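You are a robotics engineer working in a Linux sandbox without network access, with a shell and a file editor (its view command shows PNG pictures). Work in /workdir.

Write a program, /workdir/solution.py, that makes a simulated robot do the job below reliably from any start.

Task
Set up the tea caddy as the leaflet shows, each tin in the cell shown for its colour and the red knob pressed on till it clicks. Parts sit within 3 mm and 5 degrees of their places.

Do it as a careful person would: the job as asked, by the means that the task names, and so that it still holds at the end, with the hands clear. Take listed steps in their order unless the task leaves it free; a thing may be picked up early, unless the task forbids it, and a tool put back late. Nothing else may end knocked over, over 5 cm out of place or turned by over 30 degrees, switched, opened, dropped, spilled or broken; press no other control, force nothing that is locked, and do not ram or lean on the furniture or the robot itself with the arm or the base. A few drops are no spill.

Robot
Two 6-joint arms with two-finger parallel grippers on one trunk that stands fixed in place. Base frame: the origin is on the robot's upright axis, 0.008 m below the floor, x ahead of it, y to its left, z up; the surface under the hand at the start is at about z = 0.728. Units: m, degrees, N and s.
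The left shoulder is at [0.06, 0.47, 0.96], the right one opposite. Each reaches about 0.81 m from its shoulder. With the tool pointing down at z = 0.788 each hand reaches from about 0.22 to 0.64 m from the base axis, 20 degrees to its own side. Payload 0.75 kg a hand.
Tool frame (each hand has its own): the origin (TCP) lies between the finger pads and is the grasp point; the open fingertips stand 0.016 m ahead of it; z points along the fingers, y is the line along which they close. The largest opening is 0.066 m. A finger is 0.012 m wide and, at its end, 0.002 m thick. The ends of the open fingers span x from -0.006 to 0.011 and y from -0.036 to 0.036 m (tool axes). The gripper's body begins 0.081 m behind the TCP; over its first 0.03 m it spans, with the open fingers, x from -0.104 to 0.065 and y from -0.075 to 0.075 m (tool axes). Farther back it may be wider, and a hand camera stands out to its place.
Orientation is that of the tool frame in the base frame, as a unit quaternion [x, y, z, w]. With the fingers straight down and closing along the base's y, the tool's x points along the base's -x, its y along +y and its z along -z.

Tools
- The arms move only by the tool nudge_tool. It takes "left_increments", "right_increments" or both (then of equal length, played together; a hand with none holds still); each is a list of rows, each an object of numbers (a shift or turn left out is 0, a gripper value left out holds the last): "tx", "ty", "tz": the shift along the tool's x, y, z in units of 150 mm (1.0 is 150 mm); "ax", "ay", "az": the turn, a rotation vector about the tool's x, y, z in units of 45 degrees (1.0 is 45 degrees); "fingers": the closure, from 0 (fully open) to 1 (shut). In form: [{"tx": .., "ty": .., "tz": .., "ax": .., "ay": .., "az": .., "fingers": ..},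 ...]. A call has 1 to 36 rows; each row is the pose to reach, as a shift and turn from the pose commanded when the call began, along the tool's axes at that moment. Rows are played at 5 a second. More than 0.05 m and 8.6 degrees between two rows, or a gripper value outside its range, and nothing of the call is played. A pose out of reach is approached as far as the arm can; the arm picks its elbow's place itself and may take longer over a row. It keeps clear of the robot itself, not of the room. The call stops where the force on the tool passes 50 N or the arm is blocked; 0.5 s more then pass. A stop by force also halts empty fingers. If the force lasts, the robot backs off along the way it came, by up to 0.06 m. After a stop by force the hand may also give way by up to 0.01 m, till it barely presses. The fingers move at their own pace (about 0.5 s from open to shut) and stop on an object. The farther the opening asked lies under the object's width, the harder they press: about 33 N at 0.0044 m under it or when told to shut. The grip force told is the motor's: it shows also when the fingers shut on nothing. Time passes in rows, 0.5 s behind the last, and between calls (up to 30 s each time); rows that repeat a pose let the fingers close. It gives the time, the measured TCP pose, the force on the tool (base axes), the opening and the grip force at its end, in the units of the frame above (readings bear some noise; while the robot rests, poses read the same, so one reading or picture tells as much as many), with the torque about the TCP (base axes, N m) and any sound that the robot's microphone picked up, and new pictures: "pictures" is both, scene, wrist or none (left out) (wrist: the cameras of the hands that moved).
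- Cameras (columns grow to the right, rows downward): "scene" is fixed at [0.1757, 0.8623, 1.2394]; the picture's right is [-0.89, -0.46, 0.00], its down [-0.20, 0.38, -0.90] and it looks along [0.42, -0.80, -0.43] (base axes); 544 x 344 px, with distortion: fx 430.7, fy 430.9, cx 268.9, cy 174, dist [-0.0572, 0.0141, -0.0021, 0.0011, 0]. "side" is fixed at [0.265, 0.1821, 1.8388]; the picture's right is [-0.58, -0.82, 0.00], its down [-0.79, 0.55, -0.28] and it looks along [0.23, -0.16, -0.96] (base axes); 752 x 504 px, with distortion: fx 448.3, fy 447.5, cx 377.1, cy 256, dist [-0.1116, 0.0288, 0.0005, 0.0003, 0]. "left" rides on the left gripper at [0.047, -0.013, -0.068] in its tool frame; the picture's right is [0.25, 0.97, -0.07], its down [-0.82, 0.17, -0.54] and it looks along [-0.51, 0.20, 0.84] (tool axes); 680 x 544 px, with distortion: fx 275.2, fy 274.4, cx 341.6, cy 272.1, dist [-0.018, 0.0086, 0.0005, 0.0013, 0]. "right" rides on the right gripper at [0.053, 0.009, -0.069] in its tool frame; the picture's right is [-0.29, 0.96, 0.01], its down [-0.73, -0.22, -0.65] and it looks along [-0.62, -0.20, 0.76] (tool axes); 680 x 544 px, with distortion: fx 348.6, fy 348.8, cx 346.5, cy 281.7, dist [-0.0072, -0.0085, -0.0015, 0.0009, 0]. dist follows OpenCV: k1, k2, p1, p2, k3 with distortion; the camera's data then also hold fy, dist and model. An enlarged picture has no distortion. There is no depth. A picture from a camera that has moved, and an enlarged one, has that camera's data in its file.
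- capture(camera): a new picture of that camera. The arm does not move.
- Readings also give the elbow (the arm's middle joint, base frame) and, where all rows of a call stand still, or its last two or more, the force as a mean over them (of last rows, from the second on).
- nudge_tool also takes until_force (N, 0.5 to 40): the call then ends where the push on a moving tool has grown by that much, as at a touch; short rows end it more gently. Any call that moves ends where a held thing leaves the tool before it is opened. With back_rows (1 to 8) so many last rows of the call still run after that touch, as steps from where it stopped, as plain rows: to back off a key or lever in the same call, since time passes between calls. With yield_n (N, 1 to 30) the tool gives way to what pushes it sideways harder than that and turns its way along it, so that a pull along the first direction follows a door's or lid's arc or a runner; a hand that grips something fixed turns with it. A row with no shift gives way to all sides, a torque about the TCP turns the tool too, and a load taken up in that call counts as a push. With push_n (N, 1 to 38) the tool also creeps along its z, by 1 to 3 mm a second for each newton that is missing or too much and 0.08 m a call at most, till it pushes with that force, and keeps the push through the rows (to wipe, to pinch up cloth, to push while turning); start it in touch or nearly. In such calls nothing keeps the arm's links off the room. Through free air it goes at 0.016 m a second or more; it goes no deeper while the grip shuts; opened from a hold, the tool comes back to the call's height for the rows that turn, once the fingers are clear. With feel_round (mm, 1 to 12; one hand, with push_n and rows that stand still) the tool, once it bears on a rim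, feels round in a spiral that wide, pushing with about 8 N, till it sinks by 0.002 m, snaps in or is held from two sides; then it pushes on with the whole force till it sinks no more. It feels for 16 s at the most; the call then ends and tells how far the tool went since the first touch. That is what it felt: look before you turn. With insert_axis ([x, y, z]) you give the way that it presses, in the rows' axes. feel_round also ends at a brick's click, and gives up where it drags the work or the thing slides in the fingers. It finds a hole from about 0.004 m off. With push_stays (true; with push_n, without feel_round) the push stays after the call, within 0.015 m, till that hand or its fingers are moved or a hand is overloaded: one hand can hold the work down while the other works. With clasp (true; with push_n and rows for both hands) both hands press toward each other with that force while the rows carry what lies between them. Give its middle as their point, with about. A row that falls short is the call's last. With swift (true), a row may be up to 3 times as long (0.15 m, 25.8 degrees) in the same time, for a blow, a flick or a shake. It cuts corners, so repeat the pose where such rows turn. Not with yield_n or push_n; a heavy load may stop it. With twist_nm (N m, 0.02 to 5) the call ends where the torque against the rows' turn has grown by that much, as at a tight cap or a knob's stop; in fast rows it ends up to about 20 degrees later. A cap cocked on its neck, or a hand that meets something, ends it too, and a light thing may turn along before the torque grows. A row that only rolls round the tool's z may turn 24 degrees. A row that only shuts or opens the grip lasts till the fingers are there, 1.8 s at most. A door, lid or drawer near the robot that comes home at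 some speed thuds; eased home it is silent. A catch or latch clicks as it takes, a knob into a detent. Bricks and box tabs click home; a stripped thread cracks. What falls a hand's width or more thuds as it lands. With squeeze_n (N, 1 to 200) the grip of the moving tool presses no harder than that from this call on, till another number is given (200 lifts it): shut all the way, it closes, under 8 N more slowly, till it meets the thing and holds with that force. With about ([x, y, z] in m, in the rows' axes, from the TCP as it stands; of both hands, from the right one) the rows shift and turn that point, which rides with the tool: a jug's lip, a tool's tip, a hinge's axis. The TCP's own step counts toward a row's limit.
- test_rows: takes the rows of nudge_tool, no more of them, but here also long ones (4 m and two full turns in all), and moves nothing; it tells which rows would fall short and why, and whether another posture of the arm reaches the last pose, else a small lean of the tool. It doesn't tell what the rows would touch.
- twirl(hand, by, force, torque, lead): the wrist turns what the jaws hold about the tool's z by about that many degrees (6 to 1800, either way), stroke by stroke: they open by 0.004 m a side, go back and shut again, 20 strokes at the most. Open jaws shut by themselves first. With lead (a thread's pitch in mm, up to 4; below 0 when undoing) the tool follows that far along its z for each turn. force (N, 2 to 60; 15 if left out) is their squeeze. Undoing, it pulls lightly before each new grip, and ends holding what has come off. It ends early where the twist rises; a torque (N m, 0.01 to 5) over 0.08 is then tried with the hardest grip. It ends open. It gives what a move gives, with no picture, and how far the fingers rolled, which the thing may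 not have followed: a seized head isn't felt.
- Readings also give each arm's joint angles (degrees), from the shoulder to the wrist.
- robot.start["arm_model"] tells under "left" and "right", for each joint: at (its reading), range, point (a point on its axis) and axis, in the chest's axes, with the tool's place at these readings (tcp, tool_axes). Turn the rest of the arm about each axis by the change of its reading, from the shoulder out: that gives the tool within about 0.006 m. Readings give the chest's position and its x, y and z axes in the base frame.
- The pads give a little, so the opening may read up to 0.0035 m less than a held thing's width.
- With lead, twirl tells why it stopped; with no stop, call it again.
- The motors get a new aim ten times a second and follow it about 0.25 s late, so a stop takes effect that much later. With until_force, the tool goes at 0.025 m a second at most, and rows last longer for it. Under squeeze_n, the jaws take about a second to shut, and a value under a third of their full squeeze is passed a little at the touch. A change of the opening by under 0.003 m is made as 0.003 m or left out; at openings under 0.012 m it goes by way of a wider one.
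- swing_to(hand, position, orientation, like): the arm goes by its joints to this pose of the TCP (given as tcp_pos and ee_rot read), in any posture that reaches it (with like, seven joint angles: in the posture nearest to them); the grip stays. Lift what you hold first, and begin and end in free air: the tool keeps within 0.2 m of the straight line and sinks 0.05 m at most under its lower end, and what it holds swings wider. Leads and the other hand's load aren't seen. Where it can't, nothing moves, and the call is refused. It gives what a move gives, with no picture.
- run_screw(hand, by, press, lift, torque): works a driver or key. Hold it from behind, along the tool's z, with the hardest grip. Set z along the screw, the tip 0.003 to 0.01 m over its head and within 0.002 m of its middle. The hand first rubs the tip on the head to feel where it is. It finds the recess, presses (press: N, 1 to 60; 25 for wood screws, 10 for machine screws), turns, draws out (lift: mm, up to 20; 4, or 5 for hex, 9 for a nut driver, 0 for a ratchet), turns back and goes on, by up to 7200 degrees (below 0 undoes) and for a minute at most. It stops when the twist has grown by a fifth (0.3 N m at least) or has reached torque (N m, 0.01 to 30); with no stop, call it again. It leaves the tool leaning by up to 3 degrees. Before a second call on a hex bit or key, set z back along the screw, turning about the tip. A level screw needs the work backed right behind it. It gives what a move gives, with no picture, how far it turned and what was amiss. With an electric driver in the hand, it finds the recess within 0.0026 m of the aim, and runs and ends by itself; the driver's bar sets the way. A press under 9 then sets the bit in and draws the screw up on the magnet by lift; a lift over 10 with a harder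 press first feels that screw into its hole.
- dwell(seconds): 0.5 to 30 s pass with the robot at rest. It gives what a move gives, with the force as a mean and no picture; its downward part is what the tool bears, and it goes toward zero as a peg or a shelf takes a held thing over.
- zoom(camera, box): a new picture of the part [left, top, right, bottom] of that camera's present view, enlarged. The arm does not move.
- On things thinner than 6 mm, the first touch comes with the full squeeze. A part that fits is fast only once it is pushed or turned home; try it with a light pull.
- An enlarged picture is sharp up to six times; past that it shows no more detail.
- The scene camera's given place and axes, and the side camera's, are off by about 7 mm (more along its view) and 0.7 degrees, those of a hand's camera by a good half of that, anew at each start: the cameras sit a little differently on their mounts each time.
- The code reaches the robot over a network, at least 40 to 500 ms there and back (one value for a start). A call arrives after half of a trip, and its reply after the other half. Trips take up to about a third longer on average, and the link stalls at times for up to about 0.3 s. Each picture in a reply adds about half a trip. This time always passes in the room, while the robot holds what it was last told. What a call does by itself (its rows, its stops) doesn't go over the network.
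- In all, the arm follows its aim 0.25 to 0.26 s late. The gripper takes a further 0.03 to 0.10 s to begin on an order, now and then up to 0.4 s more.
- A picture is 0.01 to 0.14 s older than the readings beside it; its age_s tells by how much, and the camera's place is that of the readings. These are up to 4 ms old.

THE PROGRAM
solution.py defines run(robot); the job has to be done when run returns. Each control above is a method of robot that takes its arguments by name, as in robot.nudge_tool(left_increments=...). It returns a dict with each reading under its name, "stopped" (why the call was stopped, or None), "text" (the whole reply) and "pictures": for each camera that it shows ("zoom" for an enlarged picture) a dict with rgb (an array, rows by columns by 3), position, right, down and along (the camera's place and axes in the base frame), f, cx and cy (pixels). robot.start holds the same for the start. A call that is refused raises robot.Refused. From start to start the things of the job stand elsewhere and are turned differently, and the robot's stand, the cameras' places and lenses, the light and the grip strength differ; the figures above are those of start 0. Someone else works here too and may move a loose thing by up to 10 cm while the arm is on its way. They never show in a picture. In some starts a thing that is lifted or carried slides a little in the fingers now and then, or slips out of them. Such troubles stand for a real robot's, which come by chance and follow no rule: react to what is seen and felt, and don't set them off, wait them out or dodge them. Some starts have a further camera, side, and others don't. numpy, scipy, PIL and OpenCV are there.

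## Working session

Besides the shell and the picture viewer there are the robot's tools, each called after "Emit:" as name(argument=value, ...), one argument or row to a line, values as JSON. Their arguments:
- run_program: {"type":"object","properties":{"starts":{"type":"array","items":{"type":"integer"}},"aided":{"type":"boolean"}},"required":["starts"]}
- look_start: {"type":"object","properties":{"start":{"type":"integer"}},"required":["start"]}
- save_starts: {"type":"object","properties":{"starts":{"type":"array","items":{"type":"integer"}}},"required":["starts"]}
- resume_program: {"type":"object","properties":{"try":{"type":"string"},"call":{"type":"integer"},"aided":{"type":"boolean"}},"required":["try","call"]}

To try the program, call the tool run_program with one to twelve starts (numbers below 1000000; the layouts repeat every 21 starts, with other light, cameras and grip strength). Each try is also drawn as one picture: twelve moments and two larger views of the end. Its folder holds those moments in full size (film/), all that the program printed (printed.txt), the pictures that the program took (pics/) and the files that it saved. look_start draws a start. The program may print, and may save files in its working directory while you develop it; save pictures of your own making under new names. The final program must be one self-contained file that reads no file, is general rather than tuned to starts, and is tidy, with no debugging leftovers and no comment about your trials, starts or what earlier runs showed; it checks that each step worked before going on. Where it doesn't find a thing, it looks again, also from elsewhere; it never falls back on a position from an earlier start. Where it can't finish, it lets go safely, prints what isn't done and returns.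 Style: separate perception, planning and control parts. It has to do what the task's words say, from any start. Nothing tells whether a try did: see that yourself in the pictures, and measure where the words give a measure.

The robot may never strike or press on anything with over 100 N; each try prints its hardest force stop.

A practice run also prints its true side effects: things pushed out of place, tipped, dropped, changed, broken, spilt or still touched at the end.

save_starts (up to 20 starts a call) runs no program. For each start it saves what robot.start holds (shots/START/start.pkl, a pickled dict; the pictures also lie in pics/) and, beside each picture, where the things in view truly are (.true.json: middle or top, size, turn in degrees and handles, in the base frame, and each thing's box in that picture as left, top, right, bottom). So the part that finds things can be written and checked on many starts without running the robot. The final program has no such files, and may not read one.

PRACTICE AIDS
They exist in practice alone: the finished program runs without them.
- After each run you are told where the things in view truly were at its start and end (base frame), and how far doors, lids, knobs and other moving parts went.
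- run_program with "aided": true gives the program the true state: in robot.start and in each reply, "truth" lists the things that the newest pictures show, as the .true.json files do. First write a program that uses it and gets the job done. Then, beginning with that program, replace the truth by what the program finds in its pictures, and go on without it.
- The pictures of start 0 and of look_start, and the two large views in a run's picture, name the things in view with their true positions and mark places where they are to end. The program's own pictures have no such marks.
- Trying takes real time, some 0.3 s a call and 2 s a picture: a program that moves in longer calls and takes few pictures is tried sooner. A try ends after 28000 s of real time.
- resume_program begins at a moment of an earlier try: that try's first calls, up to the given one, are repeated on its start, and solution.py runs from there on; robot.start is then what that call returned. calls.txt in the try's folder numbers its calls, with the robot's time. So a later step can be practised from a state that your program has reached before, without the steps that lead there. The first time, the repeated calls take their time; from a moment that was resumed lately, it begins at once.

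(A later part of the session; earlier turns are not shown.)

```bash
cd /workdir && cat src/k_job.py
```

```text
# =============================================================================
# The job
# =============================================================================

ATTEMPTS = 10
FAULTS = (Trouble, ValueError, LookupError, cv2.error)   # a degenerate picture or fit counts as trouble too


class Job(Skills):
    def __init__(self, robot):
        super().__init__(robot)
        self.shots, self.surveyed, self.order, self.bench, self.rack_home = [], False, None, None, None

    # ---- getting to know the scene ----

    def survey(self):
        """Look over the table with both hands; each further survey adds pictures from other places."""
        world, again = self.world, len(self.shots) // (2 * len(SURVEY))
        aside = 0.05 * bool(again) * turn(Z * 2.1 * again) @ X
        for arm in self.arms:
            self.rig.reset_aim(arm)
        for arm in sorted(self.arms, key=lambda a: -a.tool.p[2]):
            self.retire(arm)
        for arm in self.arms:
            for eye, target, roll, width in SURVEY:
                self.look_from(arm, eye + aside / 2, target + 2 * aside[:2], roll, width * MM)
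                self.shots.append(self.eyes.shot(arm))
            self.retire(arm)
        shots = self.shots[-4 * len(SURVEY):]
        if world.caddy.lost and not self.surveyed:
            for arm in self.arms:
                calibrate_mount(arm.chain, [shot for shot in shots if shot.limb.chain is arm.chain])
            calibrate_arms([arm.chain for arm in self.arms], shots, world)
        for arm in self.arms:
            arm.place()
        views = [shot.view for shot in shots]
        self.order = self.order or read_leaflet(views, world)
        find_lost(Search(views, world), world, FAINTLY if again else FAIRLY)
        if world.missing or not self.order:
            raise Trouble(f"the {world.missing[0].name if world.missing else 'leaflet'} isn't found")
        self.shots, self.surveyed = [], True

    # ---- keeping the caddy within reach ----

    def clear_bench(self):
        """Stand aside the tins and the knob where they would be too close to the caddy, and lay the rod aside."""
        ghost, rod, parked = self.world.caddy.copy_at(self.bench), self.world.rod, []
        if rod.parent is None and ghost.distance(rod.outside(ROD.skin)).min() < 6 * MM:
            self.pick(plan_slide(self.planner, self.arms, rod, shift(45 * MM * Z) @ rod.T))
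            self.lay_down(self.holder_of(rod), [ghost])
        for _ in range(8):
            near = [b for b in self.world.small if b not in parked and ghost.distance(b.outside(b.shape.skin)).min() < 35 * MM]
            if not near:
                return
            arm = self.hand_for(near[0])
            if arm.held:
                self.lay_down(arm, [ghost])
            move = plan_access(self.planner, arm, near[0], [arm], [ghost])
            self.park(move)
            parked.append(move.part)
        raise Trouble("there is no room for the caddy")

    def users_of(self, part):
        """The hands that have to reach a parked part."""
        return list({self.hand_for(part), self.left}) if part is self.world.knob else [self.hand_for(part)]

    def bring_caddy(self):
        """Both hands have to reach all of the caddy from above; bring it near, and back if it gets moved."""
        def on_bench():
            return self.bench is not None and np.all(np.abs(difference(self.bench, caddy.T)) < spreads((20, 20, 6), (3, 3, 9)))

        caddy = self.world.caddy
        for _ in range(4):
            if not on_bench():
                self.bench = work_place(self.planner, caddy)
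            if on_bench():
                return
            self.clear_bench()
            free = [arm for arm in self.arms if not arm.held]
            plans = (plan_carry(self.planner, caddy, self.bench, room * MM) for room in (36, 25, 14) if len(free) == 2)
            plan = next(filter(None, plans), None)
            if plan:
                self.carry(caddy, *plan)
                continue
            far = len(free) == 2 and norm(caddy.p - self.bench[:3, 3]) > 0.13
            try:
                move = plan_drawing_near(self.planner, caddy) if far else plan_slide(self.planner, free, caddy, self.bench)
            except Trouble:
                return   # the work is tried where the caddy stands
            self.stand_back(self.rig.other(move.arm))
            self.slide(move)

    # ---- dividers, card and tins ----

    def align(self, arm, focus, optional=()):
        """Measure where the held part and the caddy are, with both cameras."""
        self.check_hold(arm)
        views = self.eyes.views(arm) + self.eyes.views(self.rig.other(arm), focus)
        self.track_held(arm, views, {self.world.caddy: PUSHED}, optional)

    def post_watcher(self, move, focus):
        """Put the other hand's camera on the focus points, out of the way of the move and across its own camera's view."""
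        hand = self.planner.ghost(move.arm, move.poses[-1] @ move.grip, move.target.width)
        if not self.watch(self.rig.other(move.arm), focus, crowd=move.arm.bodies + hand.bodies, ignore=[move.part],
                          along=hand.tool.T[:3, 1]):
            raise Trouble(f"no place from which to watch the {move.part.name}")

    def leave_seated(self, move, seat, spread):
        """Let go, back off and return how far the part sits from its seat, in the seat's axes."""
        arm, part, caddy = move.arm, move.part, self.world.caddy
        self.check_hold(arm)
        self.let_go(arm, move.target.width, caddy)
        part.local = seat
        self.move_by(arm, 45 * MM * Z)
        views = self.eyes.views(arm) + self.eyes.views(self.rig.other(arm), part.outside(part.shape.vertices))
        self.eyes.track(views, {caddy: PUSHED, part: spread}, least=0.3)
        return difference(seat, part.local)

    def insert(self, arm, seat, depth, foot, focus):
        """Guide the held plate's foot into grooves whose mouths lie `depth` above its seat."""
        plate, caddy, rig = arm.held, self.world.caddy, self.rig

        def goal(rise):
            return caddy.T @ shift(rise * Z) @ seat @ inverse(plate.local)

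        self.align(arm, focus)
        for slack in np.linspace(3, 5, 4) * MM:
            rig.settle(arm, goal(depth + 7 * MM), 2.5 * MM, apply(plate.local, foot))
            self.align(arm, focus)
            rig.settle(arm, goal(depth + 2.5 * MM), 1.1 * MM, apply(plate.local, foot))
            if rig.feed(arm, goal(-0.5 * MM), -Z, plate.local[:3, 3]) < slack:
                rig.relax(arm)
                self.align(arm, focus, [plate])
                if rig.feed(arm, goal(slack - MM), -Z, plate.local[:3, 3]) < slack:
                    return
        raise Trouble(f"the {plate.name} doesn't go in")

    def plan_plate(self, plate, target):
        """A move for a divider or the card; if need be, the rack is drawn near or the plate changes hands."""
        if self.holder_of(plate) and self.planner.variety > 1:
            self.pass_on(plate, target)
        arm, rack = self.hand_for(plate), self.world.rack
        move = plan_move(self.planner, arm, plate, target, 10)
        drawing = not move and plate.parent is rack and plate.upright and plan_rack_near(self.planner, arm, plate, target)
        if drawing:
            self.rack_home = rack.T if self.rack_home is None else self.rack_home
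            self.slide(drawing)
        for _ in range(4):
            move = move or plan_move(self.planner, self.hand_for(plate), plate, target)
            if move:
                return move
            self.pass_on(plate, target)
        raise Trouble(f"no grip for the {plate.name}")

    def pass_on(self, plate, target):
        """The other hand takes a fallen or badly held plate: so that it can slot it in, or else by its bottom edge."""
        if not self.holder_of(plate):
            self.pick(plan_lift(self.planner, self.arms, plate))
        giver = self.holder_of(plate)
        exchange = partial(plan_exchange, self.planner, giver, self.rig.other(giver))
        move = exchange(grips_on(plate), target) or exchange(bottom_grips(plate))
        if move is None:
            raise Trouble(f"the hands can't pass the {plate.name}")
        self.travel(giver, move.poses[0] @ inverse(plate.local))
        self.check_hold(giver)
        self.track_held(giver, self.eyes.views(giver), {})
        self.take_over(move.arm, move.grip, move.source)

    def slot_in(self, plate, seat):
        """Lower a divider or the card into its grooves."""
        caddy = self.world.caddy
        foot = np.outer((-1, 0, 1), X) * plate.shape.vertices[:, 0].max() * plate.scale

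        def seated():
            return plate.parent is caddy and plate.upright and any(
                np.abs(apply(plate.local, foot) - apply(T, foot)).max() < 2.8 * MM for T in spun(seat, 2))

        if seated():
            return
        depth = RIM * MM * caddy.scale - seat[2, 3]
        hover = ((POST_TOP if plate.shape is LONG else RIM) * caddy.scale + 12) * MM
        move = self.plan_plate(plate, Station(twins(plate, caddy.T @ seat), hover * Z, thickness_of(plate) + 8 * MM))
        seat = inverse(caddy.T) @ move.poses[-1]
        focus = apply(move.poses[-1], np.vstack([foot + (depth + rise * MM) * Z for rise in (3, 25)]))
        self.fetch(move)
        self.post_watcher(move, focus)
        self.insert(move.arm, seat, depth, foot, focus)
        if apply(twist(self.leave_seated(move, seat, SEATED)), foot)[:, 2].max() > 2.5 * MM:
            raise Trouble(f"the {plate.name} isn't down")

    def return_rack(self):
        rack = self.world.rack
        if self.rack_home is not None and norm(rack.p - self.rack_home[:3, 3]) > 25 * MM:
            self.slide(plan_slide(self.planner, [self.left], rack, self.rack_home))

    def plan_small(self, arm, part, target):
        """A move for a tin or the knob; things are first stood elsewhere if that gives a better grip."""
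        for bound in (20,) * 4 if part.parent else (4, 8, 12, 20, 20):
            move = plan_move(self.planner, arm, part, target, bound)
            if move:
                return move
            giver = self.hand_for(part)
            self.park(giver is not arm and plan_handover(self.planner, giver, arm, part, target)
                      or plan_access(self.planner, giver, part, self.users_of(part)))
        raise Trouble(f"no grip for the {part.name}")

    def off_middle(self, tin, cell):
        return norm(tin.local[:3, 3] - cell[:3, 3]) if tin.parent is self.world.caddy and tin.upright else np.inf

    def stand_in(self, tin, cell):
        """Stand a tin in its cell, and take it up again while it stands too far from the middle."""
        for within in (1.3, 1.5, 1.7, 1.9, 2.2):
            if self.off_middle(tin, cell) > within * MM:
                self.lower_tin(tin, cell)
        if self.off_middle(tin, cell) > 2.6 * MM:
            raise Trouble(f"the {tin.name} stands off the middle of its cell")

    def lower_tin(self, tin, cell):
        arm, caddy, rig = self.hand_for(tin), self.world.caddy, self.rig
        inside = self.off_middle(tin, cell) < 15 * MM
        target = Station(spun(caddy.T @ cell), (TIN_HEIGHT * tin.scale + 20) * MM * Z, thickness_of(tin) + 8 * MM)
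        move = self.plan_small(arm, tin, target)
        seat = inverse(caddy.T) @ move.poses[-1]
        focus = apply(move.poses[-1], corners((-18, -18, 55), (18, 18, TIN_HEIGHT)) * MM * tin.scale)

        def goal(rise):
            return shift(rise * Z) @ caddy.T @ seat @ inverse(tin.local)

        (self.pick if inside else self.fetch)(move)
        self.post_watcher(move, focus)
        if not inside:
            self.align(arm, focus)
            for rise in (target.way_out[2] - 5 * MM, RIM * MM):
                rig.settle(arm, goal(rise), 2.5 * MM, tin.local[:3, 3])
        rig.settle(arm, goal(7 * MM), 2.5 * MM, tin.local[:3, 3])
        self.align(arm, focus, [tin])
        for within in np.geomspace(0.8, 2, 9) * MM:
            rig.follow({arm: arm.line(goal(2 * MM))})
            if norm(difference(shift(2 * MM * Z) @ caddy.T @ seat, tin.T)[:3] * (1, 1, 0.5)) < within:
                break
        self.leave_seated(move, seat, IN_CELL)

    def check_tins(self, limits):
        """Measure all the tins, since later work may have shifted one; each round has its limit (mm)."""
        caddy, tins = self.world.caddy, [self.world.tins[colour] for colour in self.order]
        cells = dict(zip(tins, self.world.seats(TIN)))
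        for tin in sorted(tins, key=lambda tin: not self.holder_of(tin)):
            if self.off_middle(tin, cells[tin]) > 15 * MM:
                self.stand_in(tin, cells[tin])
        for limit in limits:
            lids = np.array([tin.at(0, 0, TIN_HEIGHT + 2) for tin in tins])
            for arm in self.arms:
                self.watch(arm, lids, 0.26, 50, self.rig.other(arm).bodies)
            self.eyes.track(self.eyes.views(self.left, lids) + self.eyes.views(self.right, lids),
                            {caddy: PUSHED, **dict.fromkeys(tins, 0.5 * IN_CELL)}, tins)
            shifted = [tin for tin in tins if self.off_middle(tin, cells[tin]) > limit * MM]
            for tin in shifted:
                self.stand_in(tin, cells[tin])
            if not shifted:
                return

    # ---- the handle ----

    def lead_through(self, move, face):
        """Lead the rod through the post whose near face lies at this x of the caddy.

        The caddy slides away when the rod catches, so each stretch is checked by eye.
        """
        arm, rod, caddy, rig = move.arm, move.part, self.world.caddy, self.rig
        seat, tip = inverse(caddy.T) @ move.poses[-1], ROD_LENGTH * MM * rod.scale * Z
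        depth, shoulder = face * MM * caddy.scale - apply(seat, tip)[0], (ROD_STUB + 3) * MM * rod.scale
        focus = caddy.outside(corners((face + 3, -10, HOLE - 10), (face + 40, 10, HOLE + 10)) * MM)

        def to_go():
            return (inverse(caddy.T) @ rod.T - seat)[0, 3]

        def goal(back):
            aside = min(catches // 2, 1.5) * MM * turn(X * 2.4 * catches) @ Z * (back > depth - shoulder - 10 * MM)
            return caddy.T @ shift(back * X + aside) @ seat @ inverse(rod.local)

        self.post_watcher(move, focus)
        self.align(arm, focus)
        for catches in range(8):
            if to_go() > depth - shoulder / 2:
                rig.settle(arm, goal(depth + 7 * MM), 2.5 * MM, apply(rod.local, tip))
                self.align(arm, focus)
            rig.settle(arm, goal(min(to_go() + 5 * MM, depth + 2.5 * MM)), 1.1 * MM, apply(rod.local, tip))
            aimed = to_go()
            while to_go() < aimed + 3.5 * MM:
                if to_go() < 3 * MM:
                    return
                aimed = depth - shoulder - 5 * MM if to_go() > depth - shoulder else to_go() - 60 * MM
                aimed = aimed if aimed > 6 * MM else -0.5 * MM
                rig.feed(arm, goal(aimed), -caddy.T[:3, 0], apply(rod.local, tip))
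                rig.relax(arm)
                self.align(arm, focus, [rod])
        raise Trouble("the rod doesn't go in")

    def plan_rod(self):
        """The two hands' moves with the rod; a fallen one is first drawn clear, and a badly held one laid down."""
        rod = self.world.rod
        for _ in range(4):
            moves = plan_threading(self.planner, self.world.caddy, rod)
            if moves:
                return moves
            if self.right.held:
                self.lay_down(self.right)
            elif self.world.rod_to_go is None:
                self.slide(plan_drawing_clear(self.planner, rod))
        raise Trouble("no grip for the rod")

    def thread_rod(self):
        """The right hand leads the rod through its post; the left takes it over and leads it through the other."""
        world, caddy, rod, left, right = self.world, self.world.caddy, self.world.rod, self.left, self.right
        if rod.parent is caddy and world.rod_to_go is not None and world.rod_to_go < 5:
            return
        if not left.held:
            first, second = self.plan_rod()
            if first:
                (self.fetch if world.rod_to_go is None else self.pick)(first)
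                right.exit = unit(first.target.way_out), (first.poses[-1] @ first.grip)[:3, 3] + first.target.way_out
                self.lead_through(first, LENGTH + POST)
            rod.local = rod.local @ pose(turn(Z * yaw_of(inverse(rod.T) @ second.poses[-1])))
            above = Station([rod.T], -45 * MM * (rod.T @ second.grip)[:3, 2], second.target.width)
            if right.held:
                self.take_over(left, second.grip, above)
            else:
                self.reach_for(left, rod, second.grip, above, LYING_ROUND)
                self.take(left, rod, second.grip)
                left.exit = None
        move = plan_rod_home(self.planner, caddy, rod)
        seat = inverse(caddy.T) @ move.poses[-1]
        self.lead_through(move, -LENGTH)
        self.leave_seated(move, seat, THREADED)

    def touch(self, arm, part, z, facing):
        """Bring the fingertips close to the end face of the rod or the knob."""
        move, rod = plan_touch(self.planner, arm, part, z, facing), self.world.rod
        grip = inverse(part.T) @ move.poses[0] @ move.grip
        self.hover(arm, part.T @ grip, move.source.way_out, OPENING)
        self.eyes.track(self.eyes.views(arm), {self.world.caddy: PUSHED, rod: THREADED}, [rod])
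        self.rig.grip({arm: move.source.width})
        self.rig.settle(arm, shift(0.1 * move.source.way_out) @ part.T @ grip, 1.5 * MM)
        return grip

    def slip_on(self, on_stub):
        """Feel lightly for the stub with the knob's bore; on_stub gives the tool's pose at a distance from home."""
        left, knob, rod, axis = self.left, self.world.knob, self.world.rod, self.world.rod.T[:3, 2]
        for misses in range(7):
            self.check_hold(left)
            self.track_held(left, self.eyes.views(left), {self.world.caddy: PUSHED, rod: THREADED}, [rod, knob], 0.3)
            aside = shift(min(misses // 2, 2) * MM * turn(axis * 2.4 * misses) @ Z)
            self.rig.settle(left, aside @ on_stub(15 * MM), 0.9 * MM, knob.local[:3, 3])
            if self.rig.feed(left, aside @ on_stub(4 * MM), -axis, knob.local[:3, 3], force=2.0, stride=4 * MM) < 3 * MM:
                return
            self.move_by(left, 14 * MM * axis)
        raise Trouble("the knob doesn't go onto the rod")

    def squeeze_handle(self, goals):
        """Press knob and rod together ever harder, until the knob clicks."""
        rig, axis = self.rig, self.world.rod.T[:3, 2]
        joints = {arm: arm.line(goal)[-1] for arm, goal in goals.items()}
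        try:
            for force in (0, 2, *range(4, 29, 3)):
                rig.ease({arm: arm.pressing_aim(-force * arm.chain.side * axis, q=q) for arm, q in joints.items()})
                if rig.clicks or rig.reply["left_force"] @ axis > 33:
                    break
        finally:
            rig.relax(*self.arms)

    def fit_knob(self):
        """The left hand presses the knob on while the right one backs the rod's head."""
        rig, left, right = self.rig, self.left, self.right
        caddy, knob, rod = self.world.caddy, self.world.knob, self.world.rod
        seat = shift((ROD_LENGTH - ROD_STUB) * MM * rod.scale * Z)

        def home():
            """The rod's pose when its head lies against the post."""
            return rod.T @ shift(difference(rod.local, rod_seat(caddy))[2] * Z)

        def on_stub(back):
            return home() @ shift(back * Z) @ seat @ inverse(knob.local)

        if knob.parent is not rod:
            target = Station(spun(home() @ seat), 50 * MM * rod.T[:3, 2], thickness_of(knob) + 16 * MM, crowd=pressing_room())
            move = self.plan_small(left, knob, target)
            seat = inverse(home()) @ move.poses[-1]
            focus = apply(move.poses[-1], corners((-14, -14, 2), (14, 14, 50)) * MM)
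            self.fetch(move)
            self.post_watcher(move, focus)
            self.align(left, focus)
            rig.settle(left, on_stub(32 * MM), 2 * MM, knob.local[:3, 3])
            self.align(left, focus)
            backing = self.touch(right, rod, 0, -1)
            rig.feed(right, home() @ shift(-MM * Z) @ backing, rod.T[:3, 2], force=1.5)
            rig.clicks = 0
            self.slip_on(on_stub)
            self.squeeze_handle({left: on_stub(3 * MM), right: home() @ backing})
            self.let_go(left, target.width, rod)
            knob.local = seat
        elif not rig.clicks:
            backing, pressing = self.touch(right, rod, 0, -1), self.touch(left, knob, KNOB_HEIGHT, 1)
            self.squeeze_handle({left: home() @ knob.local @ pressing, right: home() @ backing})
        for arm in self.arms:
            self.withdraw(arm)
        if not rig.clicks:
            self.eyes.track(self.eyes.views(left), {caddy: PUSHED, knob: THREADED})
            raise Trouble("the knob hasn't clicked")

    def clear_hands(self):
        for arm in self.arms:
            self.retire(arm)

    # ---- the order of the work, and what to do about trouble ----

    def steps(self):
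        """The steps in the leaflet's order: a description, the action and the part that it needs."""
        world = self.world
        shorts = sorted(world.shorts, key=lambda plate: norm(plate.p - self.left.chain.shoulder))
        plates = zip([*shorts, world.long, world.card], [*world.seats(SHORT), *world.seats(LONG), *world.seats(CARD)])
        tins = zip([world.tins[colour] for colour in self.order], world.seats(TIN))
        return [*((f"slot in the {plate.name}", partial(self.slot_in, plate, seat), plate) for plate, seat in plates),
                ("put the rack back", self.return_rack, None),
                *((f"stand the {tin.name} in its cell", partial(self.stand_in, tin, seat), tin) for tin, seat in tins),
                ("centre the tins", partial(self.check_tins, (1.8, 2.1, 2.4)), None),
                ("thread the rod", self.thread_rod, world.rod), ("press on the knob", self.fit_knob, world.knob),
                ("check the tins", partial(self.check_tins, (2.9,)), None), ("take the hands away", self.clear_hands, None)]

    def prepare(self, part):
        """Before work on a part, the hands hold nothing else, nor by a grip that keeps failing, and the caddy is near."""
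        for arm in self.arms:
            failing = self.planner.variety and part.shape in (TIN, KNOB)
            if arm.held and (arm.held is not part or failing or (part is self.world.knob and arm is self.right)):
                if arm.held.shape in (TIN, KNOB):
                    self.park(plan_access(self.planner, arm, arm.held, self.users_of(arm.held)))
                else:
                    self.lay_down(arm)
        if self.world.knob.parent is not self.world.rod and (part is self.world.knob or self.world.rod_to_go is None):
            self.bring_caddy()

    def recover(self, trouble, part):
        """Back out of the work and find out how things stand now."""
        if isinstance(trouble, Stopped):
            self.part_hands()
        for arm in sorted(self.arms, key=lambda arm: bool(arm.held)):
            if arm.held:
                with contextlib.suppress(Unseen):
                    self.check_hold(arm)
            self.withdraw(arm)
        if not self.surveyed:
            return
        if self.world.missing and self.planner.variety and not any(arm.held for arm in self.arms):
            return self.survey()
        for arm in self.arms if self.planner.variety else ():
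            self.stand_back(arm)
        body = next(iter(self.world.missing), trouble.body if isinstance(trouble, Unseen) else part)
        if body and not self.holder_of(body):
            self.review(body, isinstance(trouble, Unseen))

    def attempt(self, action, part=None):
        troubles = []
        while len(troubles) < ATTEMPTS:
            repeats = sum(str(trouble) == str(troubles[-1]) for trouble in troubles[:-1])
            self.planner.variety = min(repeats, 3)
            try:
                if troubles:
                    self.recover(troubles[-1], part)
                if part:
                    self.prepare(part)
                return action()
            except FAULTS as trouble:
                troubles.append(trouble)
                print(f"Trouble: {trouble}.")
        raise troubles[-1]

    def lay_down(self, arm, avoid=()):
        """Lower what the hand holds onto a free part of the table, and let go; a rod in a post is left there."""
        width = min(arm.width + 20 * MM, OPENING)
        self.withdraw(arm)
        goal = None if self.threading(arm) else plan_laying(self.planner, arm, avoid)
        if goal is not None:
            self.hover(arm, goal, 45 * MM * Z)
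            self.rig.feed(arm, goal, -Z, force=2.0)
        self.let_go(arm, width)

    def give_up(self):
        for arm in self.arms:
            with contextlib.suppress(*FAULTS):
                if arm.held:
                    self.lay_down(arm)
                self.retire(arm)

    def work(self):
        steps = [("find the parts and set up the caddy", self.survey, None)]
        try:
            self.attempt(self.survey)
            steps = self.steps()
            while steps:
                self.attempt(*steps[0][1:])
                steps.pop(0)
            print("The caddy is set up, and the knob has clicked.")
        except FAULTS as trouble:
            self.give_up()
            print(f"Stopped because {trouble}. Not done: {', '.join(name for name, _, _ in steps)}.")


def run(robot):
    Job(robot).work()
```

```bash
cd /workdir && cat src/j_skills.py
```

```text
# =============================================================================
# Skills: looking, taking and leaving, each checked as it goes
# =============================================================================

# How far things may be off from where they are thought to be.
STANDING = spreads((3, 3, 1), (0.3, 0.3, 1))
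STANDING_ROUND = spreads((3, 3, 1), (0.3, 0.3, 0))
LYING_ROUND = spreads(3, (1, 1, 0))
FLAT = spreads((3, 0.5, 3), (0.4, 1.5, 0.3))
TUMBLED = spreads(2.5, 1.5)
SLOTTED = spreads((2.5, 1.5, 1.5), (1.5, 0.5, 1))
IN_HAND = spreads((2, 0.4, 2), (1.2, 2.5, 1))
SEATED = spreads((0.8, 0.6, 2.5), (0.5, 1.5, 0.4))
IN_CELL = spreads((2, 2, 0.5), (0.2, 0.2, 0))
THREADED = spreads((0.4, 0.4, 3), (0.08, 0.08, 0))
PUSHED = spreads((2, 2, 0.2), (0.02, 0.02, 0.8))


def resting_spread(part):
    if isinstance(part.shape, Turned):
        return STANDING_ROUND if part.upright else LYING_ROUND
    if abs(part.T[2, 2]) < 0.9:
        return FLAT if abs(part.T[2, 1]) > 0.998 and part.parent is None else TUMBLED
    return STANDING if part.parent is None else SLOTTED


class Skills:
    def __init__(self, robot):
        self.rig, self.world = Rig(robot), World()
        self.left, self.right = self.arms = self.rig.arms
        self.eyes = Eyes(robot, self.world, self.arms)
        self.planner = Planner(self.world, self.arms)

    # ---- moving about ----

    def move_by(self, arm, way):
        self.rig.follow({arm: arm.line(shift(way) @ arm.tool.T, 8 * MM)})

    def withdraw(self, arm):
        """Leave the work by the way that the hand came in."""
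        if arm.exit:
            (direction, point), arm.exit = arm.exit, None
            distance = (point - arm.tool.p) @ direction
            while distance > 3 * MM and arm.chain.strain(shift(distance * direction) @ arm.tool.T) > 1.2:
                distance -= 5 * MM
            if distance > 3 * MM:
                self.move_by(arm, distance * direction)

    def back_off(self, arm, distance):
        arm.exit = -arm.tool.T[:3, 2], apply(arm.tool.T, -distance * Z)
        self.withdraw(arm)

    def part_hands(self):
        """The robot refuses to move arms that are too close to each other, except apart."""
        for arm in (arm for arm in self.arms if not arm.held):
            for way in self.planner.ways_apart(arm)[:3]:
                with contextlib.suppress(Stopped):
                    self.move_by(arm, way)
                    return

    def travel(self, arm, goal, width=None, make_way=True):
        self.withdraw(arm)
        path, other = self.planner.route(arm, goal, width), self.rig.other(arm)
        crowded = self.planner.other_arm(arm).gap(self.planner.ghost(arm, goal, width).outer, 35 * MM) < 30 * MM
        if (path is None or crowded) and make_way and not other.held:
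            self.retire(other, make_way=False)
            path = self.planner.route(arm, goal, width)
        if path is None:
            raise Trouble(f"no free way for the {arm.name} hand")
        arm.trim = pose()
        self.rig.follow({arm: path}, None if width is None else {arm: width})

    def hover(self, arm, T, way_out, width=None):
        """Travel to where the straight way in to the tool pose T begins."""
        self.travel(arm, shift(way_out) @ T, width)
        arm.exit = unit(way_out), T[:3, 3] + way_out

    def look_from(self, arm, eye, target, roll=0, width=OPENING, make_way=True):
        """Aim the camera at a spot on the table; places are those for the left arm, mirrored for the right."""
        mirror = np.array([1, arm.chain.side, 1])
        T = self.planner.gaze(arm.chain, mirror * eye, mirror * (*target, self.world.table), roll * arm.chain.side)
        self.travel(arm, T, width, make_way)

    def retire(self, arm, make_way=True):
        self.look_from(arm, (0.30, 0.36, 1.13), (0.42, 0.25), 0, None, make_way)

    def stand_back(self, arm):
        """Take the hand out of the way if that can be done; one that holds the rod in a post has to stay."""
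        if not self.threading(arm):
            with contextlib.suppress(Trouble):
                self.retire(arm)

    # ---- keeping track of things ----

    def watch(self, arm, points, distance=0.24, elevation=35, crowd=(), ignore=(), along=None, away_from=()):
        """Put the arm's camera where it sees the points, and not near any of the places away_from."""
        poses = (T for T in self.planner.viewpoints(arm, points, distance, elevation, crowd, ignore, along)
                 if all(norm((T @ arm.chain.mount)[:3, 3] - eye) > 0.13 for eye in away_from))
        for T in itertools.islice(poses, 12):
            if self.planner.route(arm, T, OPENING) is not None:
                self.travel(arm, T, OPENING)
                return True
        return False

    def review(self, suspect, unseen):
        """Look at all that is near a thing's last place from several sides, and search for what has gone."""
        world, views = self.world, []
        spot = np.array([*suspect.middle[:2], world.table])
        points = spot + corners((-0.05, -0.05, 0.09), (0.05, 0.05, 0.12))
        free = sorted((arm for arm in self.arms if not arm.held), key=lambda arm: norm(arm.chain.shoulder - spot))
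        for reach, least, arm in zip((0.17, 0.3, 0.5), (FAIRLY, FAIRLY, FAINTLY), itertools.cycle(free)):
            self.stand_back(self.rig.other(arm))
            for _ in range(3):
                if self.watch(arm, points, 0.3, 58, self.rig.other(arm).bodies, away_from=[view.camera.p for view in views]):
                    views.append(self.eyes.shot(arm).view)
            near = [b for b in world.known if b.parent is None and b is not world.rest and b.distance(spot[None])[0] < reach]
            for body in self.eyes.gone(views, near, update=True):
                world.lose(body)
            if (suspect.parent or unseen and suspect in world.small) and not world.missing:
                world.lose(suspect)
            if views and world.missing:
                find_lost(Search(views, world, spot, (reach, reach)), world, least)
            if views and not world.missing:
                return
        if world.missing:
            raise Unseen(world.missing[0])

    def threading(self, arm):
        return arm.held is self.world.rod and self.world.rod_to_go is not None

    def holder_of(self, part):
        return next((arm for arm in self.arms if part and arm.held is part), None)

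    def hand_for(self, part):
        return self.holder_of(part) or min(self.arms, key=lambda arm: norm(part.middle - arm.chain.shoulder))

    def in_hand(self, arm):
        return spread_about(arm.held, arm.tool.T @ shift(PINCH), IN_HAND)

    def track_held(self, arm, views, others, optional=(), looseness=1.0):
        """Update the held part's pose in the hand, and the poses of the other bodies."""
        def track(optional):
            return self.eyes.track(views, {**others, part: looseness * self.in_hand(arm)}, optional)

        part, before = arm.held, arm.held.local
        try:
            track(set(optional) - {part})
            doubtful = part not in optional and (part.shape is ROD or self.planner.variety)
        except Unseen as trouble:
            if trouble.body is not part:
                raise
            doubtful = True
        if doubtful:
            self.eyes.find_in_hand(arm, views, self.in_hand(arm))
            track(optional)
        swivel = norm(difference(before, part.local)[3:])
        if swivel > 10 * DEG:
            raise Trouble(f"the {part.name} has swivelled in the fingers")
        if part.shape in (TIN, KNOB) and swivel < 4.5 * DEG:   # pictures tell their tilt only roughly
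            top = part.shape.vertices[:, 2].max() * part.scale * Z
            part.local = shift(apply(part.local, top) - apply(before, top)) @ before

    def check_hold(self, arm):
        """The fingers' opening tells whether the part is between them."""
        part = arm.held
        if not arm.grips(thickness_of(part, inverse(part.local))):
            arm.held = None
            self.world.lose(part)
            raise Unseen(part)

    # ---- taking and leaving parts ----

    def size_up(self, arm, part, spread):
        """Look at a part from close by, and at its neighbours; return how far it is from where it was."""
        small, rack, before = self.world.small, self.world.rack, part.middle
        doubtful = part in small and (part.shape is KNOB or not part.upright)
        views = self.eyes.views(arm, part.outside(part.shape.vertices) if doubtful else None)
        if doubtful and self.eyes.lies_otherwise(views, part):
            raise Trouble(f"the {part.name} lies another way round")
        self.eyes.track(views, {part: spread})
        near = [b for b in small if b is not part and norm(b.p - part.p) < 0.2]
        for body in self.eyes.gone(views[:1], near + [rack] * (part.parent is rack and not self.planner.variety)):
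            raise Unseen(body)
        return norm(part.middle - before)

    def reach_for(self, arm, part, grip, station, spread):
        """Bring the open fingers round the part, once it has been seen at rest."""
        def goal(share):
            return shift(share * station.way_out) @ grasp_pose(part, grip)

        self.hover(arm, goal(0), station.way_out, station.width)
        for _ in range(5):
            moved = self.size_up(arm, part, spread)
            self.rig.settle(arm, goal(1), 3 * MM)
            if moved < 6 * MM:
                break
        for share in (35 * MM / norm(station.way_out), 0) if norm(station.way_out) > 60 * MM else (0,):
            self.rig.settle(arm, goal(share), 2 * MM)
            self.eyes.track(self.eyes.views(arm), {part: 0.4 * spread}, least=0.2)
        self.rig.settle(arm, goal(0), 1.2 * MM)

    def take(self, arm, part, grip):
        self.rig.grip({arm: 0})
        if not arm.grips(thickness_of(part, grip)):
            self.let_go(arm, min(arm.width + 8 * MM, OPENING))
            raise Unseen(part)
        off = difference(pose(), inverse(arm.tool.T) @ part.T @ grip) * (1, 0, 1, 0, 1, 0)
        part.put(arm.tool.T @ twist(off) @ inverse(grip), arm.tool)
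        arm.held, arm.taken = part, part.local

    def let_go(self, arm, width, onto=None):
        if arm.held:
            arm.held.put(arm.held.T, onto)
        arm.held = None
        self.rig.grip({arm: width})
        self.rig.reset_aim(arm, arm.aim)

    def take_over(self, taker, grip, station):
        """Take the part out of the other hand, which then backs off."""
        giver = self.rig.other(taker)
        self.reach_for(taker, giver.held, grip, station, self.in_hand(giver))
        self.take(taker, giver.held, grip)
        giver.held = taker.exit = None
        self.let_go(giver, min(giver.width + 20 * MM, OPENING))
        self.back_off(giver, 45 * MM)

    def pick(self, move):
        arm, part = move.arm, move.part
        if arm.held is not part:
            part.put(move.poses[0], part.parent)
            self.reach_for(arm, part, move.grip, move.source, resting_spread(part))
            self.take(arm, part, move.grip)

    def fetch(self, move):
        """Take the part, unless it is in the hand, and hold it where its way in begins."""
        arm = move.arm
        self.pick(move)
        self.withdraw(arm)
        self.check_hold(arm)
        self.hover(arm, move.poses[-1] @ inverse(move.part.local), move.target.way_out)
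        self.check_hold(arm)

    def park(self, move):
        """Put a tin or the knob on a free spot."""
        arm, part = move.arm, move.part
        self.fetch(move)
        self.track_held(arm, self.eyes.views(arm), {}, [part])
        goal = move.poses[-1] @ inverse(part.local)
        self.rig.settle(arm, shift(14 * MM * Z) @ goal, 3 * MM)
        self.rig.feed(arm, shift(-2 * MM * Z) @ goal, -Z, force=2.0)
        self.rig.relax(arm)
        self.let_go(arm, move.target.width)
        part.put(shift((part.p - move.poses[-1][:3, 3]) * (1, 1, 0)) @ move.poses[-1])
        self.withdraw(arm)
        self.eyes.track(self.eyes.views(arm), {part: resting_spread(part)})

    def slide(self, move):
        """Draw the rack, the caddy or the rod over the table."""
        arm, body, goal = move.arm, move.part, move.poses[-1]
        start, middle = body.T, body.middle
        self.pick(move)
        try:
            self.rig.play({arm: arm.aims_for(arm.line(goal @ inverse(body.local), 3 * MM))})
        finally:
            self.rig.relax(arm)
            self.let_go(arm, move.target.width)
            body.put(pose(turn(Z * yaw_of(body.T @ inverse(start))), (*body.middle[:2], middle[2])) @ shift(-middle) @ start)
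        self.withdraw(arm)
        self.eyes.track(self.eyes.views(arm), {body: 2 * resting_spread(body)})

    def carry(self, caddy, way, grips):
        """Both hands take the caddy by its posts."""
        rig, table = self.rig, self.world.table
        for arm, (grip, station, _) in grips.items():
            self.reach_for(arm, caddy, grip, station, STANDING)
        rig.grip({arm: 0 for arm in self.arms})
        holds = {arm: inverse(caddy.T) @ arm.tool.T for arm in self.arms}

        def held():
            return [arm for arm, (_, _, thickness) in grips.items() if arm.grips(thickness)]

        try:
            for leg in (way[:1], way[:1], way[1:6], way[6:]):
                if len(held()) < 2:
                    raise Unseen(caddy)
                poses = [T for A, B in zip([caddy.T, *leg], leg) for T in steps_between(A, B, 14 * MM)]
                rig.follow({arm: [arm.chain.readings_for(T @ hold @ inverse(arm.trim)) for T in poses]
                            for arm, hold in holds.items()})
                caddy.put(leg[-1])
        finally:
            with contextlib.suppress(Trouble):
                rig.set_down({arm: table + holds[arm][2, 3] for arm in held()})
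            spot = np.mean([(arm.tool.T @ inverse(hold))[:2, 3] for arm, hold in holds.items()], axis=0)
            caddy.put(pose(turn(Z * yaw_of(caddy.T)), (*spot, table)))
            for arm, (_, station, _) in grips.items():
                arm.forget_leads()
                rig.relax(arm)
                self.let_go(arm, station.width)
            for arm in self.arms:
                self.back_off(arm, 55 * MM)
        self.eyes.track(self.eyes.views(self.left) + self.eyes.views(self.right), {caddy: STANDING})
```

```bash
cd /workdir && cat src/i_control.py; sed -n 262,282p src/h_planning.py; cat dev/t82.py; cat dev/s.sh
```

```text
# =============================================================================
# Control: moving soft joints that have friction
# =============================================================================

FRICTION = np.array([0.24, 0.6, 0.36, 0.12, 0.04, 0.25]) * DEG   # how far a joint trails its aim
DROOP = np.array([0, 2.3, 1.7, 0, 0, 0]) * DEG                   # per metre of the weight's lever
FINEST = np.array([0.05, 0.07, 0.1, 0.1, 0, 0.15]) * DEG         # smaller corrections are left out
STIFFNESS = np.array([43, 265, 227, 78, 37, 10.4])                # N m per radian
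LEARNING = np.array([0.5, 0.6, 0.5, 0.3, 0.2, 0.3])
MOST_ROWS = 36


class Stopped(Trouble):
    """The robot ended a move early."""


def row_between(A, B):
    step = difference(A, B) / np.repeat([0.15, 45 * DEG], 3)
    return dict(zip(("tx", "ty", "tz", "ax", "ay", "az"), map(float, step)))


class Arm(Limb):
    """A limb with its motors' aim, and the leads of that aim at which each joint starts to move."""

    def __init__(self, name, start):
        chain = Chain(name, start)
        super().__init__(chain, chain.read(start), start[name + "_gripper_width"])
        self.name, self.held, self.taken, self.exit = name, None, None, None
        self.aim, self.heading = self.neutral(self.q), np.zeros(6)
        self.forget_leads()

    def forget_leads(self):
        self.leads = {sign: sign * FRICTION for sign in (-1, 1)}

    def grips(self, thickness):
        return max(thickness - 5 * MM, 1.2 * MM) < self.width < thickness + 4 * MM

    def neutral(self, q):
        return q - DROOP * self.chain.levers(q)

    def slack_aim(self):
        return self.neutral(self.q) + (self.leads[1] + self.leads[-1]) / 2

    def pressing_aim(self, force, point=PINCH, q=None):
        """The aim at which the tool, with the joints at q, presses with this force."""
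        q = self.q if q is None else q
        bend = self.chain.jacobian(q + self.chain.error(q), point)[:3].T @ force / STIFFNESS
        slack = (self.leads[1] - self.leads[-1]) / 2
        return self.neutral(q) + self.leads[-1] + slack + bend + np.clip(2 * bend, -slack, slack)

    def adopt_trim(self):
        self.trim = inverse(self.chain.forward(self.q + self.chain.error(self.q))) @ self.tool.local

    def line(self, goal, step=6 * MM):
        """Joint readings along the straight way to the goal."""
        poses = [T @ inverse(self.trim) for T in steps_between(self.tool.T, goal, step)]
        if self.chain.strain(poses[-1]) > 1.25:
            raise Trouble(f"the {self.name} hand can't reach its place")
        return [self.chain.readings_for(T) for T in poses]

    def aims_for(self, path):
        """The motors' aims that draw the joints along a path of readings; the first takes up the slack."""
        aims, aim, resting = [], self.aim, self.q
        self.heading = np.zeros(6)
        for q in path:
            moves = np.abs(q - resting) > FINEST
            lead = np.where(q > resting, self.leads[1], self.leads[-1])
            if not aims:
                aims.append(np.where(moves & ((q > resting) != (aim > self.neutral(resting) + lead)),
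                                     self.neutral(resting) + lead, aim))
            self.heading = np.where(moves, np.sign(q - resting), self.heading)
            aim, resting = np.where(moves, self.neutral(q) + lead, aim), np.where(moves, q, resting)
            aims.append(aim)
        return aims

    def in_rows(self, aims):
        """The aims, with more between them where a step is too long for one row."""
        rows = []
        for a, b in zip([self.aim, *aims], aims):
            step = difference(self.chain.forward(a), self.chain.forward(b))
            rows += list(np.linspace(a, b, int(max(norm(step[:3]) / 0.046, norm(step[3:]) / (8 * DEG))) + 2)[1:])
        return rows

    def learn(self):
        """After a move through free air, correct the leads by those that the joints needed."""
        expected = np.where(self.heading > 0, self.leads[1], self.leads[-1])
        surprise = np.clip(self.aim - self.neutral(self.q) - expected, -DEG, DEG) * np.abs(self.heading) * LEARNING
        for sign in (-1, 1):
            self.leads[sign] = self.leads[sign] + surprise * np.where(self.heading == sign, 1, [0.4] * 3 + [1] * 3)
        width = np.clip(self.leads[1] - self.leads[-1], FRICTION, 3.5 * FRICTION)
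        middle = np.clip((self.leads[1] + self.leads[-1]) / 2, -2 * DEG, 2 * DEG)
        self.leads = {sign: middle + sign * width / 2 for sign in (-1, 1)}


class Rig:
    """Both arms, and all the calls that move them."""

    def __init__(self, robot):
        self.robot, self.reply, self.clicks = robot, robot.start, 0
        self.arms = self.left, self.right = [Arm(name, robot.start) for name in ("left", "right")]

    def other(self, arm):
        return self.right if arm is self.left else self.left

    def bears(self, arm):
        """Whether the hand or its load rests on something."""
        return self.reply[arm.name + "_force"][2] > 7

    def _call(self, control, **arguments):
        try:
            self.reply = reply = control(**arguments)
        except self.robot.Refused as refusal:
            raise Stopped(str(refusal)) from refusal
        self.clicks += any(sound in reply["text"] for sound in ("snap", "click"))
        for arm in self.arms:
            arm.q, arm.width = arm.chain.read(reply), reply[arm.name + "_gripper_width"]
            arm.place()

    def reset_aim(self, arm, aim=None):
        """Give the arm an absolute aim, so that later rows count from a known pose."""
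        aim = arm.slack_aim() if aim is None else aim
        T = arm.chain.forward(aim)
        try:
            self._call(self.robot.swing_to, hand=arm.name, position=T[:3, 3].tolist(),
                       orientation=Rotation.from_matrix(T[:3, :3]).as_quat().tolist(),
                       like=list(map(float, self.reply[arm.name + "_joint angles"])))
            arm.aim = aim
        except Stopped:
            arm.aim = arm.q   # where the robot leaves it after a stop or a release

    def play(self, aims, widths=None):
        """Send each arm's aims as rows, with the fingers' opening where one is given."""
        aims = {arm: arm.in_rows(path) for arm, path in aims.items()}
        count = max(map(len, aims.values()))
        for first in range(0, count, MOST_ROWS):
            rows, ends = {}, {}
            for arm, path in aims.items():
                part = [path[min(k, len(path) - 1)] for k in range(first, min(first + MOST_ROWS, count))]
                grip = {"fingers": float(np.clip(1 - widths[arm] / OPENING, 0, 1))} if arm in (widths or {}) else {}
                origin, ends[arm] = arm.chain.forward(arm.aim), part[-1]
                rows[arm.name + "_increments"] = [{**row_between(origin, arm.chain.forward(q)), **grip} for q in part]
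            self._call(self.robot.nudge_tool, **rows)
            for arm, aim in ends.items():
                arm.aim = aim
            why = self.reply["stopped"] or ("out of reach" in self.reply["text"] and "a pose was out of reach")
            if why:
                for arm in self.arms:
                    self.reset_aim(arm)
                raise Stopped(why)

    def follow(self, paths, widths=None):
        """Move through free air along paths of joint readings."""
        self.play({arm: arm.aims_for(path) for arm, path in paths.items()}, widths)
        for arm in paths:
            if not self.bears(arm):
                arm.learn()

    def settle(self, arm, goal, within=1.2 * MM, points=PINCH, step=6 * MM, tries=6):
        """Go straight to the goal, and correct until the given points of the tool are there or it touches down."""
        for done in range(tries):
            miss = np.linalg.norm(apply(goal, points) - apply(arm.tool.T, points), axis=-1).max()
            touching = done and self.bears(arm)
            if (done >= 2 or touching) and miss > 9 * MM:
                arm.forget_leads()
                self.reset_aim(arm)
                raise Stopped(f"something is in the {arm.name} hand's way")
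            if touching:
                return self.relax(arm)
            if miss < within and norm(difference(goal, arm.tool.T)[3:]) < 0.8 * DEG:
                return
            self.follow({arm: arm.line(goal, step)})

    def feed(self, arm, goal, way, point=PINCH, force=3.0, stride=12 * MM):
        """Advance along `way` to the goal in growing steps, pressing with the force (N) on whatever blocks.

        Returns the distance that is left.
        """
        def miss():
            return apply(goal, point) - apply(arm.tool.T, point)

        step, stalls, aside = 4 * MM, 0, np.zeros(3)
        while miss() @ way > MM and stalls < 2:
            before = miss() @ way
            aimed = max(before - step, 0)
            self.play({arm: arm.aims_for(arm.line(shift(aside - aimed * way) @ goal, 5 * MM))})
            left = miss() @ way
            if left - aimed < min(2.5 * MM, max(0.6 * (before - aimed), MM)):
                step, stalls = min(1.5 * step, stride), 0
                aside = np.clip(aside + 0.35 * (miss() - left * way), -2 * MM, 2 * MM)
            else:
                self.play({arm: [arm.pressing_aim(force * (1 + stalls / 2) * way, point)] * 2})
                step, stalls = 3 * MM, stalls + 1 + (aimed == 0) if before - miss() @ way < 1.5 * MM else 0
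        return miss() @ way

    def set_down(self, heights):
        """Lower each hand to its height, or until its load comes to rest on something."""
        goals = {arm: pose(arm.tool.T[:3, :3], (*arm.tool.p[:2], height)) for arm, height in heights.items()}
        fall = max((arm.tool.p[2] - height for arm, height in heights.items()), default=0)
        for rise in np.arange(-2 * MM, fall - 4 * MM, 9 * MM)[::-1]:
            goals = {arm: goal for arm, goal in goals.items() if not self.bears(arm)}
            if goals:
                self.follow({arm: arm.line(shift(rise * Z) @ goal, 4 * MM) for arm, goal in goals.items()})

    def grip(self, widths):
        self.play({arm: [arm.aim] * 2 for arm in widths}, widths)

    def relax(self, *arms):
        """Stop pressing: bring the aim back to where the joints stand."""
        self.ease({arm: arm.slack_aim() for arm in arms})

    def ease(self, aims):
        rows = int(max(np.abs(aim - arm.aim).max() for arm, aim in aims.items()) / DEG) + 2
        self.play({arm: list(np.linspace(arm.aim, aim, rows + 1)[1:]) for arm, aim in aims.items()})
            with contextlib.suppress(Trouble):
                return plan_slide(planner, planner.arms, body, goal)
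    raise Trouble(f"the hands can't reach the {body.name}")


def plan_drawing_near(planner, caddy):
    """A slide after which both hands reach the caddy's posts better."""
    return plan_drawing(planner, caddy, lambda ghost: max(
        norm(ghost.at(-arm.chain.side * LENGTH, 0, HOLE) - arm.chain.shoulder) for arm in planner.arms))


def plan_drawing_clear(planner, rod):
    """A slide that brings the middle of a fallen rod out into the open, within the right hand's reach."""
    others = np.vstack(planner.obstacles(ignore=[rod]).skins)[:, :2]

    def awkwardness(ghost):
        room = np.linalg.norm(others - ghost.middle[:2], axis=1).min()
        return 2 * max(0.1 - room, 0) + max(abs(norm(ghost.middle - planner.arms[1].chain.shoulder) - 0.5) - 0.1, 0)

    return plan_drawing(planner, rod, awkwardness)

from hooks import *
def end(run):
    f=sorted(glob.glob(f'../runs/{run}/ck_*'),key=lambda f:int(f.split('_')[-1][:-4]))[-1]
    job=pickle.load(open(f,'rb'))[0]; w=pickle.load(open(f'../runs/{run}/world.pkl','rb')); job.world=job.planner.world=w; return job,w
if __name__=='__main__':
    job,w=end('042_start281')
    for k in range(4):
        job.planner.variety=k; t0=time.time()
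        try: m=plan_access(job.planner,job.right,w.tins['purple'],[job.right]); print(k,m.part.name,m.cost,time.time()-t0)
        except Trouble as e: print(k,e,time.time()-t0)
    for r in ('042_start277','042_start280'):
        job,w=end(r); job.planner.variety=0
        for p in w.plates:
            if p.parent is not w.caddy:
                t0=time.time()
                try: m=plan_lift(job.planner,job.arms,p); s=(m.arm.name,round(m.cost,1),v(apply(m.grip,PINCH)/MM),v(m.grip[:3,2]))
                except Trouble as e: s=e
                print(r,p.name,v((inverse(w.rack.T)@p.T)[:3,3]/MM),v((inverse(w.rack.T)@p.T)[:3,2]),s,round(time.time()-t0,1))
awk -v a=$2 -v b=$3 '$1>=a && $1<=b' /workdir/runs/$1/log.txt | grep -v 'fit trial' | cut -c1-${4:-200} | sed 's/| hand.*//; s/over \[[^]]*\]//; s/^\([0-9]*\) [0-9]*s/\1/; s/  */ /g; s/-0\.0/0/g; s/ 0\.0/ 0/g'
```

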